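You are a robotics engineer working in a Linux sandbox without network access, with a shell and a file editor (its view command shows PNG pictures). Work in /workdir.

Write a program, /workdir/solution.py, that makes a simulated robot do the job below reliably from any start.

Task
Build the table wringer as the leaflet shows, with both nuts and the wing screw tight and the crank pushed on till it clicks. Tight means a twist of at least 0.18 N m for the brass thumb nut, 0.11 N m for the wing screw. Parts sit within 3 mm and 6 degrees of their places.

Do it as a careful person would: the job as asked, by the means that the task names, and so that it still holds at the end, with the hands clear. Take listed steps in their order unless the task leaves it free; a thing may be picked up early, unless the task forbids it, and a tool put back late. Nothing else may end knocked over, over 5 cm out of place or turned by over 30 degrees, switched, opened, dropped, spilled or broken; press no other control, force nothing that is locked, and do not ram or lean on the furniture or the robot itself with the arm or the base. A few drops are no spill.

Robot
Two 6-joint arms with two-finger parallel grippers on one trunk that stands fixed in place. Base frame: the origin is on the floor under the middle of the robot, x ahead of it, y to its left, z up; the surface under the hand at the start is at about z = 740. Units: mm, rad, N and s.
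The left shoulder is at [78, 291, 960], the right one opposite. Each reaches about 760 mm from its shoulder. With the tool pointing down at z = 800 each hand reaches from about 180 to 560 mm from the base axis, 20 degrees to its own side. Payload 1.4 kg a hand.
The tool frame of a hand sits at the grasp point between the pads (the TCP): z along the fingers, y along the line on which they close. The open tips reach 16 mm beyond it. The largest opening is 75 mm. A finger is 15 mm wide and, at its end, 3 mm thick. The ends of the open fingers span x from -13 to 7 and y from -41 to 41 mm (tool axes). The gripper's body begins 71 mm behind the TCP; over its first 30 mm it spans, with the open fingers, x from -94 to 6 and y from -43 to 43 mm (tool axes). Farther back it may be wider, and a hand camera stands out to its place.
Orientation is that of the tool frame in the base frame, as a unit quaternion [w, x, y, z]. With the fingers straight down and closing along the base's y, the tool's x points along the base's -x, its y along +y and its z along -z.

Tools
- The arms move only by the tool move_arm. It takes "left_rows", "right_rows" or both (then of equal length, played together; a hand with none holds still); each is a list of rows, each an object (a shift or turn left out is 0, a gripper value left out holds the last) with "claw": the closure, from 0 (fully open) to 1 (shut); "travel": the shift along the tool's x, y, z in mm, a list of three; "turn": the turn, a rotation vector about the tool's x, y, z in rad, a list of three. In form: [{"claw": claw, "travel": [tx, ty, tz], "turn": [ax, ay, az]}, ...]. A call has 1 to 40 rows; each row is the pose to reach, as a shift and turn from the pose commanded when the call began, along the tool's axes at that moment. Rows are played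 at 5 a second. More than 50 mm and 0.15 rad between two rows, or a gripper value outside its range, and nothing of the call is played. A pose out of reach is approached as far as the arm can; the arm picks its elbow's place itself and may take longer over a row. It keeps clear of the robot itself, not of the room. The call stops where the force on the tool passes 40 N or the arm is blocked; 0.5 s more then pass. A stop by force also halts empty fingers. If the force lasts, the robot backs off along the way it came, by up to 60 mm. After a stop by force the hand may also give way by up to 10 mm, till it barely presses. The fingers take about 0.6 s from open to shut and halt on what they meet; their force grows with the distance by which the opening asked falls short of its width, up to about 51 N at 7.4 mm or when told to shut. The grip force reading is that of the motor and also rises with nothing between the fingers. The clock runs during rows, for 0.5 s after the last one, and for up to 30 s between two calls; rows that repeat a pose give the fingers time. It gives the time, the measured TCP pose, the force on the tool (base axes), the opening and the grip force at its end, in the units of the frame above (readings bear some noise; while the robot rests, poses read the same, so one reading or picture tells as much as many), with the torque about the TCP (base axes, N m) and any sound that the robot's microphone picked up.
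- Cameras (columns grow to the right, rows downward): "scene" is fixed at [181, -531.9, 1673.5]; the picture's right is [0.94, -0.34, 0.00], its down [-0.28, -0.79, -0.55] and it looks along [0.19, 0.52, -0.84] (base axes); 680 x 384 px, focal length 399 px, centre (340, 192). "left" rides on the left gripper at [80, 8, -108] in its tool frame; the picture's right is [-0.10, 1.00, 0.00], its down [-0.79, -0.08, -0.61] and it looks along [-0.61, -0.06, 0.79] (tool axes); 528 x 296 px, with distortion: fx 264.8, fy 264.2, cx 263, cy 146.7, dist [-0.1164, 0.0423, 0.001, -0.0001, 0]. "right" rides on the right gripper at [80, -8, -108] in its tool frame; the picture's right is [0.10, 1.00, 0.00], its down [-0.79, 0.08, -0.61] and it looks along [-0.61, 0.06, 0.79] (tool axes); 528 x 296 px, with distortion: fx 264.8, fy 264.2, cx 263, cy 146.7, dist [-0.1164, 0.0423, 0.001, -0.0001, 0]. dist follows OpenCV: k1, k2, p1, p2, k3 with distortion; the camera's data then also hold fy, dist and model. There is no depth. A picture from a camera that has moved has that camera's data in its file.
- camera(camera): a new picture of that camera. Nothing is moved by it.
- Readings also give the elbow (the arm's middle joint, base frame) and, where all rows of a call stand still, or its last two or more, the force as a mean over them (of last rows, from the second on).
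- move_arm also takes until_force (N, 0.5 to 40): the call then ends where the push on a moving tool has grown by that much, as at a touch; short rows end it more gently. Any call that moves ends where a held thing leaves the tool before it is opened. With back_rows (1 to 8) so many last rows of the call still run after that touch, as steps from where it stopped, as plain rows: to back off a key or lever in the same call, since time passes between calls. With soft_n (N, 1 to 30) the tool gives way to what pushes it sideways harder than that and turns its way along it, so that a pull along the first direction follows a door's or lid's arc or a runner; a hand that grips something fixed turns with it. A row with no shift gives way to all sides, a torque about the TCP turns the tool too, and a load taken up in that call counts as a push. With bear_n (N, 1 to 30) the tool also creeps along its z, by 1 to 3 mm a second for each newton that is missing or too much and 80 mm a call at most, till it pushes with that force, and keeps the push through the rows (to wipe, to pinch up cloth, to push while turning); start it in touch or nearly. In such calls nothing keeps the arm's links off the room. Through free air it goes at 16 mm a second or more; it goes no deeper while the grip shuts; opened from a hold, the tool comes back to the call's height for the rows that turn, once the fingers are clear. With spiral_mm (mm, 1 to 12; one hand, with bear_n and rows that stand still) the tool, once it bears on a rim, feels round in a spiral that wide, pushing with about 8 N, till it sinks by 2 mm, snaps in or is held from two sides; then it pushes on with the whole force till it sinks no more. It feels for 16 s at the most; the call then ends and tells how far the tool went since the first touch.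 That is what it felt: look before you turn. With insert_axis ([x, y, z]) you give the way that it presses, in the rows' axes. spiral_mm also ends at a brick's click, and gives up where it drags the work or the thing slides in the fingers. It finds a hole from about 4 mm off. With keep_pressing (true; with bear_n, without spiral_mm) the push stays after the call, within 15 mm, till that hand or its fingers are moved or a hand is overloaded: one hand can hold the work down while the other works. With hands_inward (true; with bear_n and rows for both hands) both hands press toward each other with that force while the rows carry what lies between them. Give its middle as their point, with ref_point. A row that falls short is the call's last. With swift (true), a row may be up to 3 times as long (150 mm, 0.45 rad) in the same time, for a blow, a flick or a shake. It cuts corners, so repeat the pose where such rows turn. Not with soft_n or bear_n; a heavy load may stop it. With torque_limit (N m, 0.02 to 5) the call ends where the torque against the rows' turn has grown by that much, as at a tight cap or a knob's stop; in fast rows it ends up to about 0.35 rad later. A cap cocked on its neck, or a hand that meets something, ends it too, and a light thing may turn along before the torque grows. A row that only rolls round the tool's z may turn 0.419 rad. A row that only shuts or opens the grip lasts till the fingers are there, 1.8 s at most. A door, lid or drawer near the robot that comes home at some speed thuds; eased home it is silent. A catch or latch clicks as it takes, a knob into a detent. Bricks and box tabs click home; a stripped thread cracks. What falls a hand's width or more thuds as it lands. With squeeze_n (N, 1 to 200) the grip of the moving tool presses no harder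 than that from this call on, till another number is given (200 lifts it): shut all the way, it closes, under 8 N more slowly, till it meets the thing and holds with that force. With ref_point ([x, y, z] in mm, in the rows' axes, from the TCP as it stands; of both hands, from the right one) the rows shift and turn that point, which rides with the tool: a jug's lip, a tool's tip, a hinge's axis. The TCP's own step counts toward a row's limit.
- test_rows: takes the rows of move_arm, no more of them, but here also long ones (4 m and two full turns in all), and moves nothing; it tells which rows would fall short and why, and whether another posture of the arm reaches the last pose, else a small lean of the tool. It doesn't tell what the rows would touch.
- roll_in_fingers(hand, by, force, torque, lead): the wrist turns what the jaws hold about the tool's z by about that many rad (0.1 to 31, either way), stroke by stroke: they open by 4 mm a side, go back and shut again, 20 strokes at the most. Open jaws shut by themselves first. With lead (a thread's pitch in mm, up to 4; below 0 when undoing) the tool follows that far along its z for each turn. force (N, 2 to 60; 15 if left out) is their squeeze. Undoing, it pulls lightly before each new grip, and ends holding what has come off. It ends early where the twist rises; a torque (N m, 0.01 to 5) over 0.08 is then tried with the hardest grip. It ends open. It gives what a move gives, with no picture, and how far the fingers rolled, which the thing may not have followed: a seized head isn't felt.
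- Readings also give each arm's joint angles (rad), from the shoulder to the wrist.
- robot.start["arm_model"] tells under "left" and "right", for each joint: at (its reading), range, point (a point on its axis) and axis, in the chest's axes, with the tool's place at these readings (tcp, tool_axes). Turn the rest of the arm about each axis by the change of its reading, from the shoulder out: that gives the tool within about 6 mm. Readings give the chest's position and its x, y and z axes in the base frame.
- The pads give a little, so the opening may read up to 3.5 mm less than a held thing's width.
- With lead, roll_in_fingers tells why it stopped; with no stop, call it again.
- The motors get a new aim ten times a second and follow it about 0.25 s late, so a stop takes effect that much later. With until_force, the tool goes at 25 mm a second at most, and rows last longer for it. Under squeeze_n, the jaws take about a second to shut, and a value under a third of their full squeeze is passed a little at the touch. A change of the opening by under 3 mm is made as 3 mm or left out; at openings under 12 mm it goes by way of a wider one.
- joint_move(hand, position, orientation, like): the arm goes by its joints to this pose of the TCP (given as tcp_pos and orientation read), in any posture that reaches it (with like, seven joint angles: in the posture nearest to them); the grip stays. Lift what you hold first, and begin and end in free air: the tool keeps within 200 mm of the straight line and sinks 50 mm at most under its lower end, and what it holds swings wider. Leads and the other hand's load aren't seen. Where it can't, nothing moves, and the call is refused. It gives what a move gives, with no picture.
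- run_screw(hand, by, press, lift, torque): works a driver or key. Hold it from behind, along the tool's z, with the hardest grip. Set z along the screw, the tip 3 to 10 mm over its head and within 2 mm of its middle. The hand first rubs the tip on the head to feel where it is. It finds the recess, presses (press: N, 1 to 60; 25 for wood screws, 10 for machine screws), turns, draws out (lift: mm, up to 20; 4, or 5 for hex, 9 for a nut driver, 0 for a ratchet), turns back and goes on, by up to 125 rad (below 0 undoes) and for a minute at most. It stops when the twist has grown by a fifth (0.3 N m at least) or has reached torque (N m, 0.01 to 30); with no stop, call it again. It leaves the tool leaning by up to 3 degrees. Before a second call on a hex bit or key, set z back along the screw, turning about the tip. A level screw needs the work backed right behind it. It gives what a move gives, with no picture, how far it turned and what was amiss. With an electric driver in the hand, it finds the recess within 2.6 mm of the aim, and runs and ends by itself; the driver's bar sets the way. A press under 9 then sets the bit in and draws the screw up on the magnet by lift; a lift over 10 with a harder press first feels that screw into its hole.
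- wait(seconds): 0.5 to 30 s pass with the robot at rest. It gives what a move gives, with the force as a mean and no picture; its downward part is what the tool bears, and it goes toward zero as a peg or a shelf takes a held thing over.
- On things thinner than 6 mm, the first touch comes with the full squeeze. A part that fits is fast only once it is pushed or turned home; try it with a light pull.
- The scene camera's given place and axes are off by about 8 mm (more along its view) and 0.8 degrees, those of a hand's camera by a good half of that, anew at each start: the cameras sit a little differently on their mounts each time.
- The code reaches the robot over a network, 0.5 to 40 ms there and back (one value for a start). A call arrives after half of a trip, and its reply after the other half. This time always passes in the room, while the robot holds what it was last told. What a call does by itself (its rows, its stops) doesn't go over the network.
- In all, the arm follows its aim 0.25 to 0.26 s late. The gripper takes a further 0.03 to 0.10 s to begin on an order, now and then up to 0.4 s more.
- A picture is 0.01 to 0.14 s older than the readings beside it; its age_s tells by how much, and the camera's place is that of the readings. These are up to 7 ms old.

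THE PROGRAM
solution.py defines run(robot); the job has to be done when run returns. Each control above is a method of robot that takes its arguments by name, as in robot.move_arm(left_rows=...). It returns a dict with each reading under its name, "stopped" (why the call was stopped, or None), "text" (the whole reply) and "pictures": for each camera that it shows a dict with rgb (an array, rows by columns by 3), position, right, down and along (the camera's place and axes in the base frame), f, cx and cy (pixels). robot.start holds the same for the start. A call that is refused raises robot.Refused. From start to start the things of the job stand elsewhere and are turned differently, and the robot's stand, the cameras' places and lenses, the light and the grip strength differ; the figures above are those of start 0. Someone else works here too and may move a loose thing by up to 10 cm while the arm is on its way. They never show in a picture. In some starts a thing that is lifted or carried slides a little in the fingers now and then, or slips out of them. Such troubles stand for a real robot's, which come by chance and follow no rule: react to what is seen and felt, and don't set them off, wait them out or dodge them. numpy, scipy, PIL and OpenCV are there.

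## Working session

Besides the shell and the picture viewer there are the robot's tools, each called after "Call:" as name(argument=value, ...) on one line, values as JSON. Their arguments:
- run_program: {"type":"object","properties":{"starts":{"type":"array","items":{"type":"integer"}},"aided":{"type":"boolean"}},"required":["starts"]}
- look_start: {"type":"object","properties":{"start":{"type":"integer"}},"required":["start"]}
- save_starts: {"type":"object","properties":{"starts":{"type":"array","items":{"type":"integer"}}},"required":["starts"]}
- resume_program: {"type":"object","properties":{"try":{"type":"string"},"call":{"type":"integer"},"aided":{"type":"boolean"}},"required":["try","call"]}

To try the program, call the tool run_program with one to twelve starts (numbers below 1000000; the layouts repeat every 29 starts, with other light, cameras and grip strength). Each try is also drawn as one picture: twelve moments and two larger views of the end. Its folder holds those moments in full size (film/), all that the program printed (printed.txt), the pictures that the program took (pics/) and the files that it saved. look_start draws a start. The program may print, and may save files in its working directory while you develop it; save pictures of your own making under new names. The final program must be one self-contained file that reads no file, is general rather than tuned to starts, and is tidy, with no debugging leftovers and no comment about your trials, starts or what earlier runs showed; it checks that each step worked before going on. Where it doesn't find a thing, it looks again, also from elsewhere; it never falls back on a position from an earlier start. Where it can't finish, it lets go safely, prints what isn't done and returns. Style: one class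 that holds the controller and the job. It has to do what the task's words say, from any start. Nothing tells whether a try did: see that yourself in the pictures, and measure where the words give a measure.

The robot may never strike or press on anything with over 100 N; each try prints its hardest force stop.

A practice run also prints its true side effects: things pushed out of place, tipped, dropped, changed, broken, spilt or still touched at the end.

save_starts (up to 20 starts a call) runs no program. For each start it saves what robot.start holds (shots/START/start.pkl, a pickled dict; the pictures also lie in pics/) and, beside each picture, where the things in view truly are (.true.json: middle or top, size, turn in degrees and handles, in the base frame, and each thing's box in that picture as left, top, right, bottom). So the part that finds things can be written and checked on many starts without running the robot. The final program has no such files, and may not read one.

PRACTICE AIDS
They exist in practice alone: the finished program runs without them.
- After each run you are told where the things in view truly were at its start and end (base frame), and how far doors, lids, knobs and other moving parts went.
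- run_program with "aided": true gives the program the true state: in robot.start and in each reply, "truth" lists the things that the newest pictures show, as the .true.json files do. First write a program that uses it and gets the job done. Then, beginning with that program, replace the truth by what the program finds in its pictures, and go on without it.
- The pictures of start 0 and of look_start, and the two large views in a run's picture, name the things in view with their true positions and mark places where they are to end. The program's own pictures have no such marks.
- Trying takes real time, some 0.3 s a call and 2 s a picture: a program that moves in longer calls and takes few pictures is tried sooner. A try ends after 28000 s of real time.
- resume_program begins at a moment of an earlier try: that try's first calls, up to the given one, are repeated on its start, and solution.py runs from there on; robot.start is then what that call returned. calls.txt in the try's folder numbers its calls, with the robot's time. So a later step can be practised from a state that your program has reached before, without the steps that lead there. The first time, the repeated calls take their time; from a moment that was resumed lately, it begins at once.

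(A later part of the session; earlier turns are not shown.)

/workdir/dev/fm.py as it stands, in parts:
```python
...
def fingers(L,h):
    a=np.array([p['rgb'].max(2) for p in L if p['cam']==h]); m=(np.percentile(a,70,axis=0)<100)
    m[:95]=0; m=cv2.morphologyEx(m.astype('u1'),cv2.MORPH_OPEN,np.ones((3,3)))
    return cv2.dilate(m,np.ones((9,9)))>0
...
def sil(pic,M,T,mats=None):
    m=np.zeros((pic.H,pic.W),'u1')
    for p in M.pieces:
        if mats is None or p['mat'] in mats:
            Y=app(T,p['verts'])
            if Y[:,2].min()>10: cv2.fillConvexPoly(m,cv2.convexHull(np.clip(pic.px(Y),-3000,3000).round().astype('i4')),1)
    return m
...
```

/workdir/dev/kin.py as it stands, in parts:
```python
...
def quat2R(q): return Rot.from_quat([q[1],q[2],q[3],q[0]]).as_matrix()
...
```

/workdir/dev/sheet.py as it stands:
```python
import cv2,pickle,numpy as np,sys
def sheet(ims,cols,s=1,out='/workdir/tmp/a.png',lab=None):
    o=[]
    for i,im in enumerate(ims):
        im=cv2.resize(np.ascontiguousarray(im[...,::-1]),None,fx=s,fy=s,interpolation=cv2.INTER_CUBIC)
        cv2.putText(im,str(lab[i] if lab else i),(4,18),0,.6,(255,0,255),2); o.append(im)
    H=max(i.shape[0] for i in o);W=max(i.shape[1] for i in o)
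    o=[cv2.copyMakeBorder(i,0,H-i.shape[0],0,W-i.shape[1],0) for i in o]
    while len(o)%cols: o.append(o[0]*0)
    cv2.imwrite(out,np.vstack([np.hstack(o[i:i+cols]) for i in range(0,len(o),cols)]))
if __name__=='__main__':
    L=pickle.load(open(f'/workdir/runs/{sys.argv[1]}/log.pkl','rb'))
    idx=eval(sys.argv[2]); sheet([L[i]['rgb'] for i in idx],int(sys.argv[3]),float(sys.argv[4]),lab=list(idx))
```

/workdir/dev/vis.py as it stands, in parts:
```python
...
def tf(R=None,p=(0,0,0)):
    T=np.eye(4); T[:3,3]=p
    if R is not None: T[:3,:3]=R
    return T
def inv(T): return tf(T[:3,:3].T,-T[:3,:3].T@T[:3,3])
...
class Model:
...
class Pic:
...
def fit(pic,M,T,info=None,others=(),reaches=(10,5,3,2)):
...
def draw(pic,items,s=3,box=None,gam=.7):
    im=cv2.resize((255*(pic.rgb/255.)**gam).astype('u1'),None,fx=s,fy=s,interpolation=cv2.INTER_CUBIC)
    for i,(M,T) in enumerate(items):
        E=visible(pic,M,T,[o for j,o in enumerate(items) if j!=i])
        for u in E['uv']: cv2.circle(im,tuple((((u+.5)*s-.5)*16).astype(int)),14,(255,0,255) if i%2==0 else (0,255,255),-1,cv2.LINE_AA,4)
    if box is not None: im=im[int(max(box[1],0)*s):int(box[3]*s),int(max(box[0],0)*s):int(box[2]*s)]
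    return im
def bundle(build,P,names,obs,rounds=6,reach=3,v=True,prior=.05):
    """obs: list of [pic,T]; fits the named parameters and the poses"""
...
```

Call:
run_program(starts=[8])

```text
start 8: the program ran to its end; ended at 36 s after 42 calls; force stops 0; side effects: none; picture: runs/010_start8/film.png
truly, at the start (base frame, mm): wringer frame middle [570.0, 263.0, 849.0], turned 98.0 degrees; drip pan middle [329.0, 612.0, 750.0], turned 84.0 degrees; bronze bearing middle [277.0, 335.0, 751.0], turned -21.0 degrees; pressure block middle [441.0, 133.0, 753.0], turned -21.0 degrees; bronze bearing middle [258.0, 278.0, 751.0], turned -148.0 degrees; pressure block middle [401.0, 288.0, 753.0], turned 154.0 degrees; wooden roller middle [481.0, 576.0, 770.0], turned -17.0 degrees; top roller middle [563.0, 562.0, 770.0], turned 163.0 degrees; leaf spring middle [349.0, 204.0, 750.0], turned -92.0 degrees; top beam middle [296.0, 105.0, 750.0], turned -91.0 degrees; steel collar middle [483.0, -173.0, 746.0], turned 168.0 degrees; feed board middle [486.0, 9.0, 746.0], turned -102.0 degrees; cloth guide middle [393.0, -192.0, 751.0], turned 175.0 degrees; steel collar middle [326.0, -49.0, 746.0], turned -108.0 degrees; feed board middle [583.0, -24.0, 746.0], turned 101.0 degrees; cloth guide middle [346.0, -189.0, 751.0], turned -128.0 degrees
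truly, at the end (base frame, mm): wringer frame middle [570.0, 263.0, 849.0], turned 98.0 degrees; drip pan middle [329.0, 612.0, 750.0], turned 84.0 degrees; bronze bearing middle [277.0, 335.0, 751.0], turned -21.0 degrees; pressure block middle [441.0, 133.0, 753.0], turned -21.0 degrees; bronze bearing middle [258.0, 278.0, 751.0], turned -148.0 degrees; pressure block middle [401.0, 288.0, 753.0], turned 154.0 degrees; wooden roller middle [481.0, 576.0, 770.0], turned -17.0 degrees; top roller middle [563.0, 562.0, 770.0], turned 163.0 degrees; leaf spring middle [349.0, 204.0, 750.0], turned -92.0 degrees; top beam middle [296.0, 105.0, 750.0], turned -91.0 degrees; feed board middle [486.0, 9.0, 746.0], turned -102.0 degrees; cloth guide middle [393.0, -192.0, 751.0], turned 175.0 degrees; steel collar middle [326.0, -49.0, 746.0], turned -108.0 degrees; feed board middle [583.0, -24.0, 746.0], turned 101.0 degrees; cloth guide middle [346.0, -189.0, 751.0], turned -128.0 degrees; brass thumb nut middle [575.0, 94.0, 748.0], turned -98.0 degrees
```

```bash
cd /workdir/dev; python3 - <<'E'
from sheet import *
L=pickle.load(open('/workdir/runs/010_start8/log.pkl','rb'))
sheet([(255*(L[i]['rgb'][0:200,110:410]/255.)**.55).astype('u1') for i in (0,1,2,3,4,5,6,8,12)],3,2.1)
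E
```

```text
(no output)
```

View /workdir/tmp/a.png

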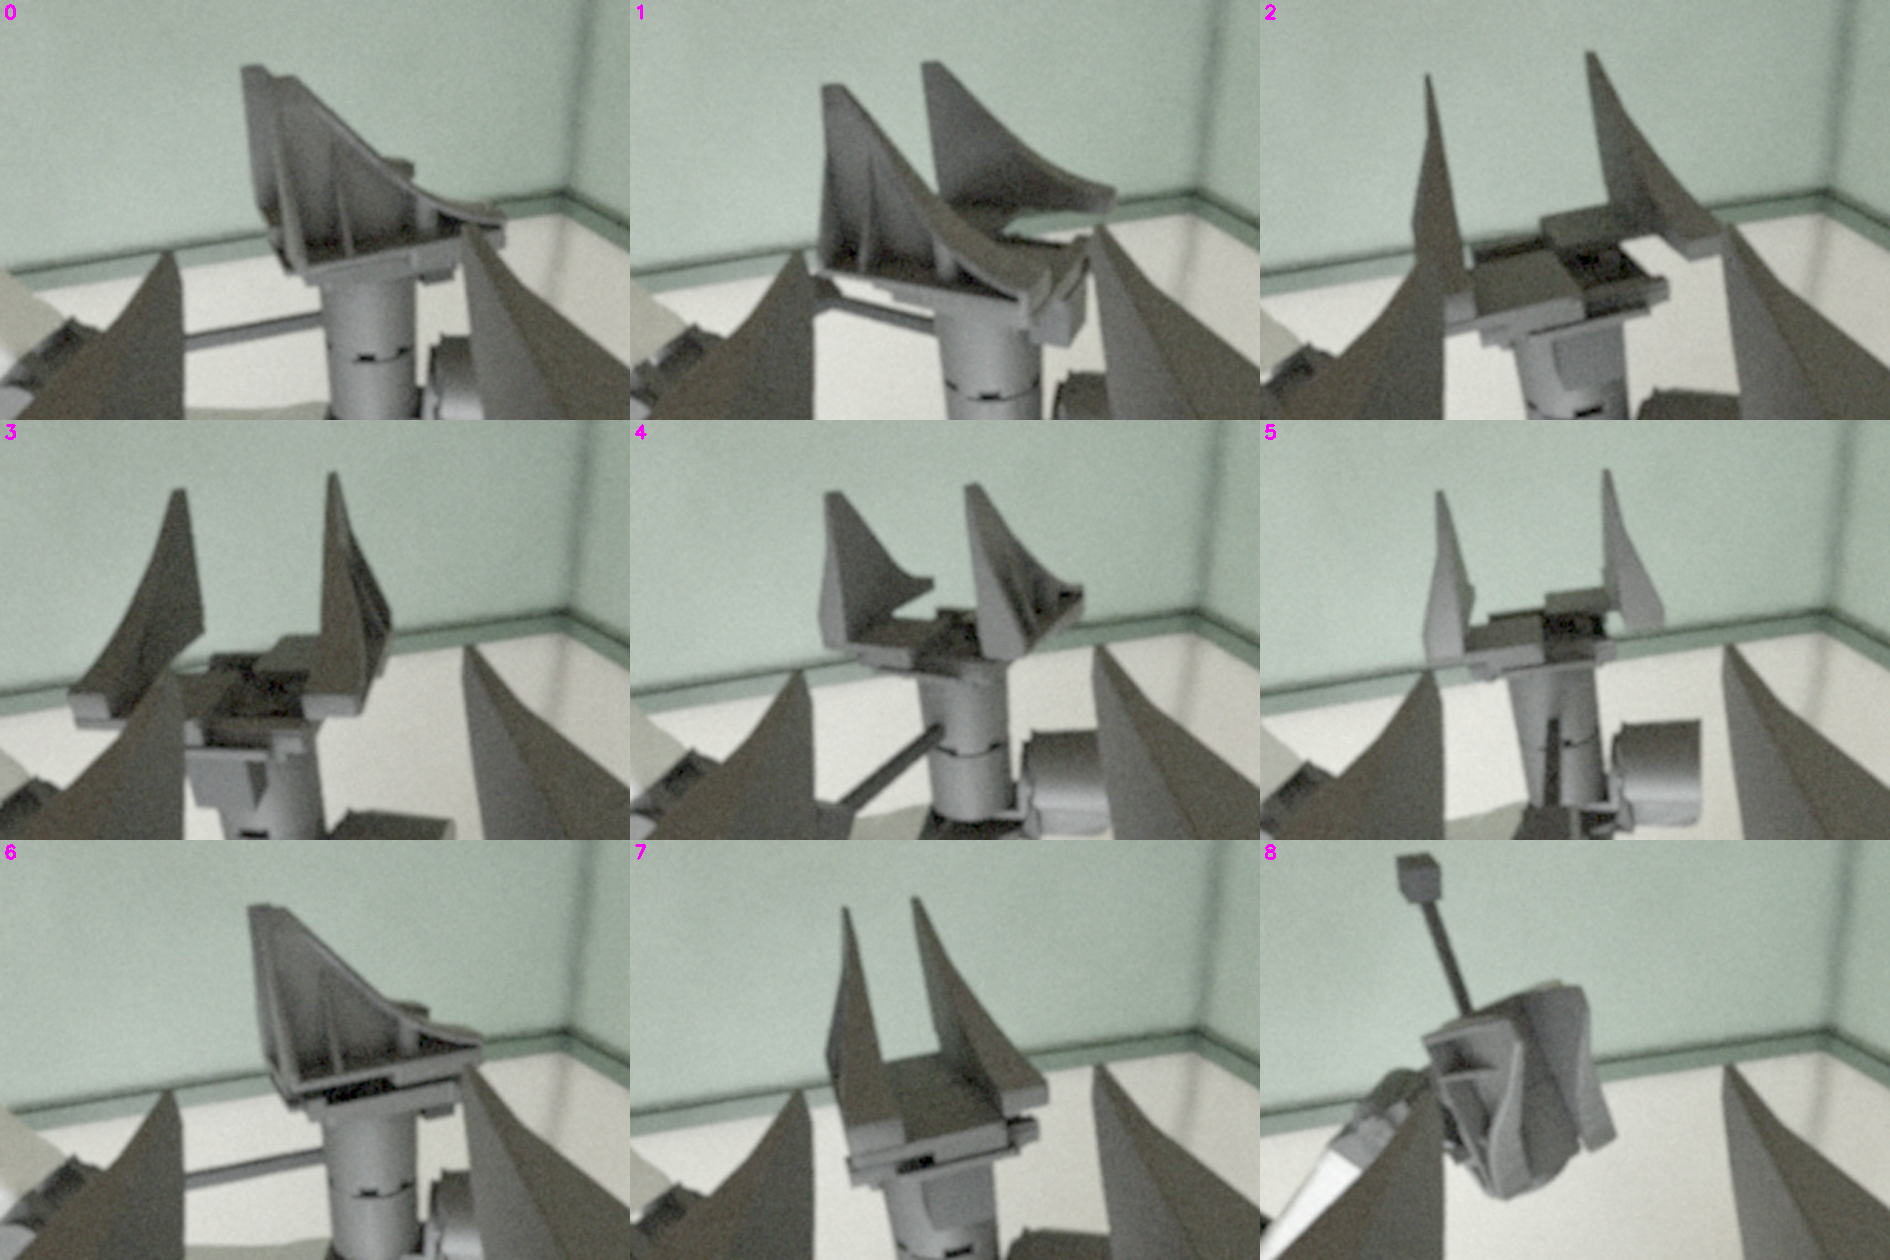

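```bash
cd /workdir/dev; cat >> vis.py <<'E'
def loft(r0,z0,r1,z1,mat):
    """between two level rectangles (x0,x1,y0,y1)"""
    a,b=[np.array([(r[0],r[2],z),(r[1],r[2],z),(r[1],r[3],z),(r[0],r[3],z)],float) for r,z in((r0,z0),(r1,z1))]
    N=np.r_[np.cross(np.roll(a,-1,0)-a,b-a),[(0,0,1.),(0,0,1.)]]; N/=np.linalg.norm(N,axis=1)[:,None]; on=np.r_[a,a[:1],b[:1]]
    N*=np.sign(((on-np.r_[a,b].mean(0))*N).sum(1))[:,None]
    return dict(planes=np.c_[N,(N*on).sum(1)],edges=np.r_[np.stack([a,np.roll(a,-1,0)],1),np.stack([b,np.roll(b,-1,0)],1),np.stack([a,b],1)],mat=mat,verts=np.r_[a,b])
E
cat > gm.py <<'E'
from vis import *
from sheet import sheet
GP=dict(a0=-2,b0=6,c0=0,d0=1.8, a1=-13,b1=6,c1=.3,d1=4, a2=-32,b2=6,c2=.7,d2=9, a3=-62,b3=6,c3=1.5,d3=17, a4=-94,b4=6,c4=2,d4=16, z0=16,z1=2,z2=-20,z3=-48,z4=-71,w=75)
def grip(P):
    L=[]
    for s in (1,-1):
        S=[((P[f'a{i}'],P[f'b{i}'],s*(P['w']/2+P[f'c{i}']),s*(P['w']/2+P[f'd{i}'])),P[f'z{i}']) for i in range(5)]
        L+=[loft(*S[i],*S[i+1],'finger') for i in range(4)]
    return Model(L,2.5)
def dark(pic): return cv2.GaussianBlur(pic.img.max(2),(0,0),1)<85
from fm import sil
def shift(pic,M,T,R=25):
    g=np.where(pic.hide,0,dark(pic)*2.-1).astype('f4'); g=cv2.copyMakeBorder(g,R,R,R,R,0,value=0); m=sil(pic,M,T); m=m*2.-cv2.dilate(m,np.ones((13,13)))
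    c=cv2.matchTemplate(g,m.astype('f4'),cv2.TM_CCORR); y,x=np.unravel_index(c.argmax(),c.shape)
    return tf(None,np.r_[np.array([x-R,y-R])/265*T[2,3]*.92,0])@T
if __name__=='__main__':
    M=grip(GP); obs=[]; nom=[]
    for s in range(29):
        st=pickle.load(open(f'/workdir/shots/{s}/start.pkl','rb'))
        for h in SIDE:
            pic=Pic(st['pictures'][h]); pic.hide[215:]=1; T0=inv(pic.T)@tf(quat2R(st[h+'_orientation']),st[h+'_tcp_pos']); info=np.diag([.01]*3+[3e4]*3)
            T=fit(pic,M,shift(pic,M,T0),info,reaches=(6,4))[0]; obs.append([pic,T,info]); nom.append(T0)
    L=pickle.load(open('/workdir/runs/010_start8/log.pkl','rb')); from fm import fingers; hide=fingers(L[:12],'left')
    for p in L[:6]:
        pic=Pic(p); pic.hide=hide.copy(); pic.hide[100:]=1; r=p['read']; T=inv(pic.T)@tf(quat2R(r['right_orientation']),r['right_tcp_pos'])
        obs.append([pic,fit(pic,M,shift(pic,M,T,45),np.diag([.01]*3+[1e3]*3),reaches=(8,5,4))[0],np.diag([.01]*3+[1e3]*3)])
    names=[k for k in GP if k not in('z0','z1','z2','z4','w','b1','c0')]
    for it in range(3):
        for o,T0 in zip(obs,nom): o[1][:3,:3]=T0[:3,:3]
        bundle(grip,GP,names,obs,3,3,v=it==2,prior=.5)
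    e=np.array([inv(o[1])[:3,3]-inv(T0)[:3,3] for o,T0 in zip(obs,nom)]); print(e[::2].mean(0),e[1::2].mean(0),e.std(0),e.min(0),e.max(0),e[42:44],e[12:14])
    M=grip(GP); sheet([draw(obs[i][0],[(M,obs[i][1])],3,(100,0,420,220) if i>57 else (100,80,420,260)) for i in (0,1,58,60)],2,.8)
E
time python3 gm.py
```

```text
{'a0': -4.03, 'b0': 2.99, 'd0': -1.56, 'a1': -8.17, 'c1': -2.82, 'd1': 0.86, 'a2': -28.67, 'b2': 3.91, 'c2': -1.89, 'd2': 5.48, 'a3': -52.61, 'b3': 3.74, 'c3': -0.98, 'd3': 14.49, 'a4': -92.77, 'b4': 4.12, 'c4': -1.03, 'd4': 12.47, 'z3': -42.78} 
sd [0.56 0.27 0.14 0.33 0.1  0.16 0.36 0.18 0.11 0.18 0.77 0.25 0.16 0.26 1.16 0.59 0.37 1.24 0.47] 
q [0.36 0.37 0.3  0.49 0.44 0.5  0.39 0.61 0.33 0.49 0.46 0.34 0.29 0.49 0.22 0.33 0.44 0.54 0.46 0.47 0.41 0.31 0.36 0.5  0.34 0.45 0.41 0.42 0.26 0.38 0.36 0.52 0.36 0.54 0.48 0.27 0.29 0.48 0.37
 0.49 0.43 0.43 0.43 0.36 0.36 0.41 0.35 0.45 0.46 0.49 0.46 0.51 0.45 0.4  0.39 0.53 0.39 0.36 0.47 0.6  0.64 0.66 0.58 0.65]
[-5.19  1.08 -2.95] [-4.38  0.55 -4.08] [3.56 2.51 4.96] [-11.85  -4.92 -12.55] [ 3.08  6.78 10.46] [[-10.29   1.82 -11.16]
 [ -1.23   1.92  -9.27]] [[-9.65  1.82 -9.32]
 [-7.85 -0.91 -8.97]]
real	0m5.104s
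user	0m5.087s
sys	0m0.188s
```

View /workdir/tmp/a.png

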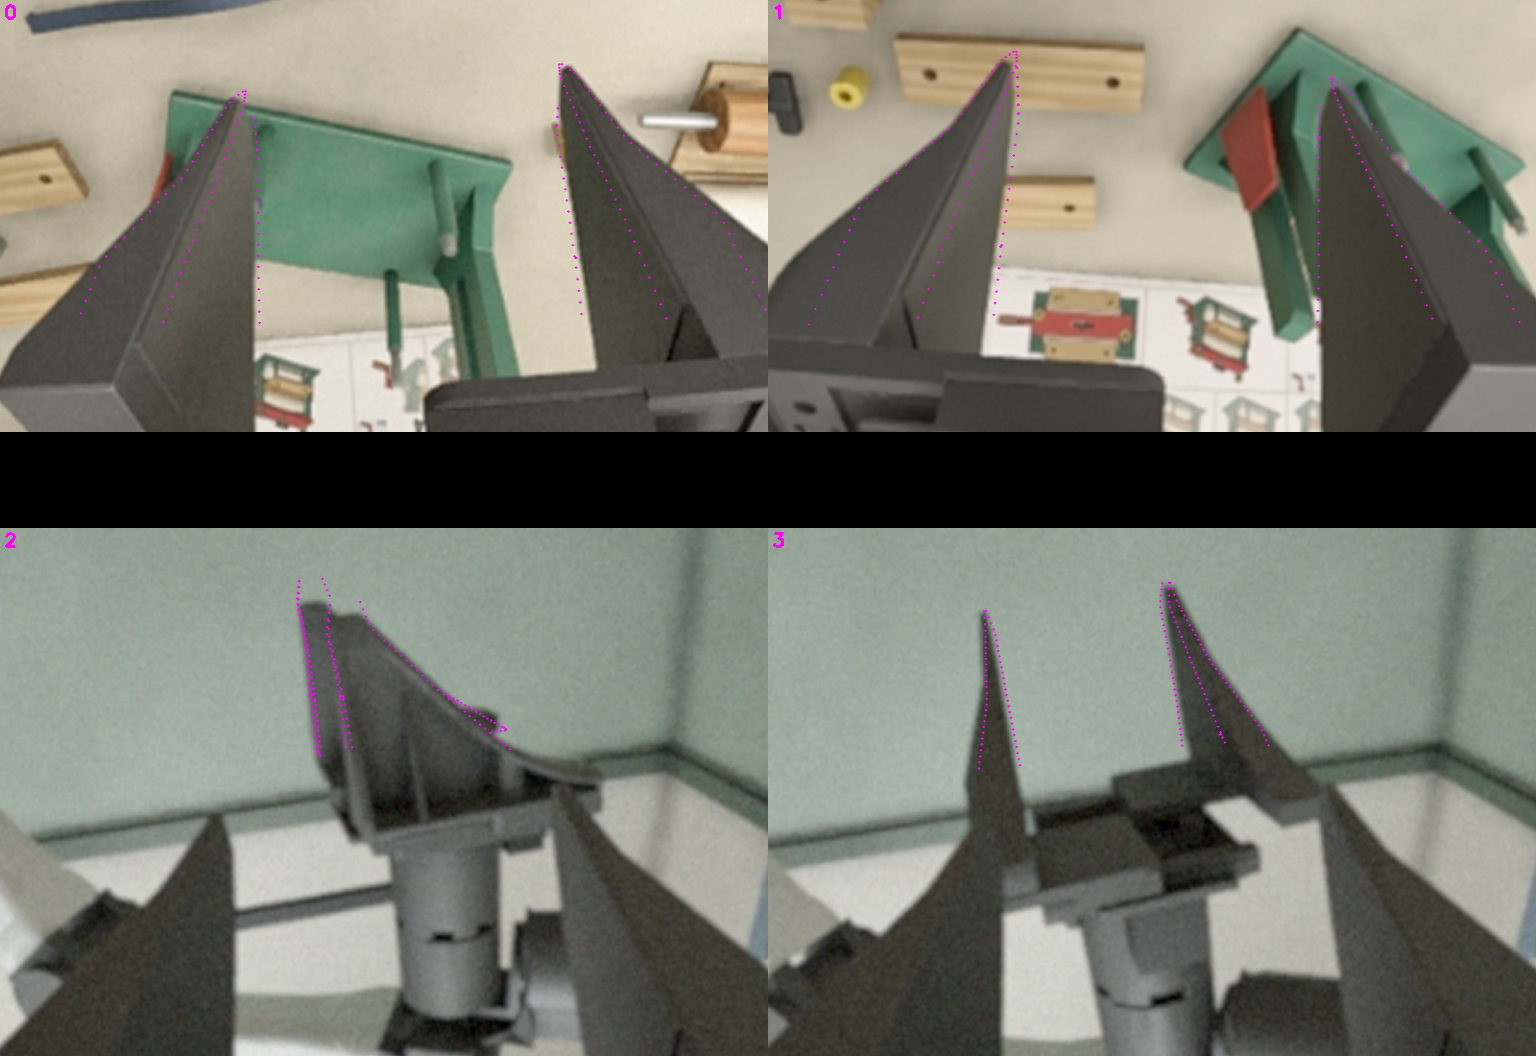

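```bash
cd /workdir && ls && ls dev runs shots tmp && wc -l dev/*.py
```

```text
dev
k0.py
lay.py
pics
runs
shots
solution.py
start0
tmp
tools_up.py
dev:
__pycache__
cal0.py
cal1.py
crops.py
fm.py
gm.py
kin.py
lf.py
sheet.py
vis.py

runs:
003_start1
004_start0
005_start21
006_start21
006_start6
007_start21
008_start21
009_start8
010_start8

shots:
0
1
10
11
12
13
14
15
16
17
18
19
2
20
21
22
23
24
25
26
27
28
3
4
5
6
7
8
9

tmp:
a.png
b.png
c.png
d.png
fobs.pkl
   34 dev/cal0.py
   22 dev/cal1.py
   10 dev/crops.py
   45 dev/fm.py
   32 dev/gm.py
   83 dev/kin.py
   15 dev/lf.py
   13 dev/sheet.py
  166 dev/vis.py
  420 total
```

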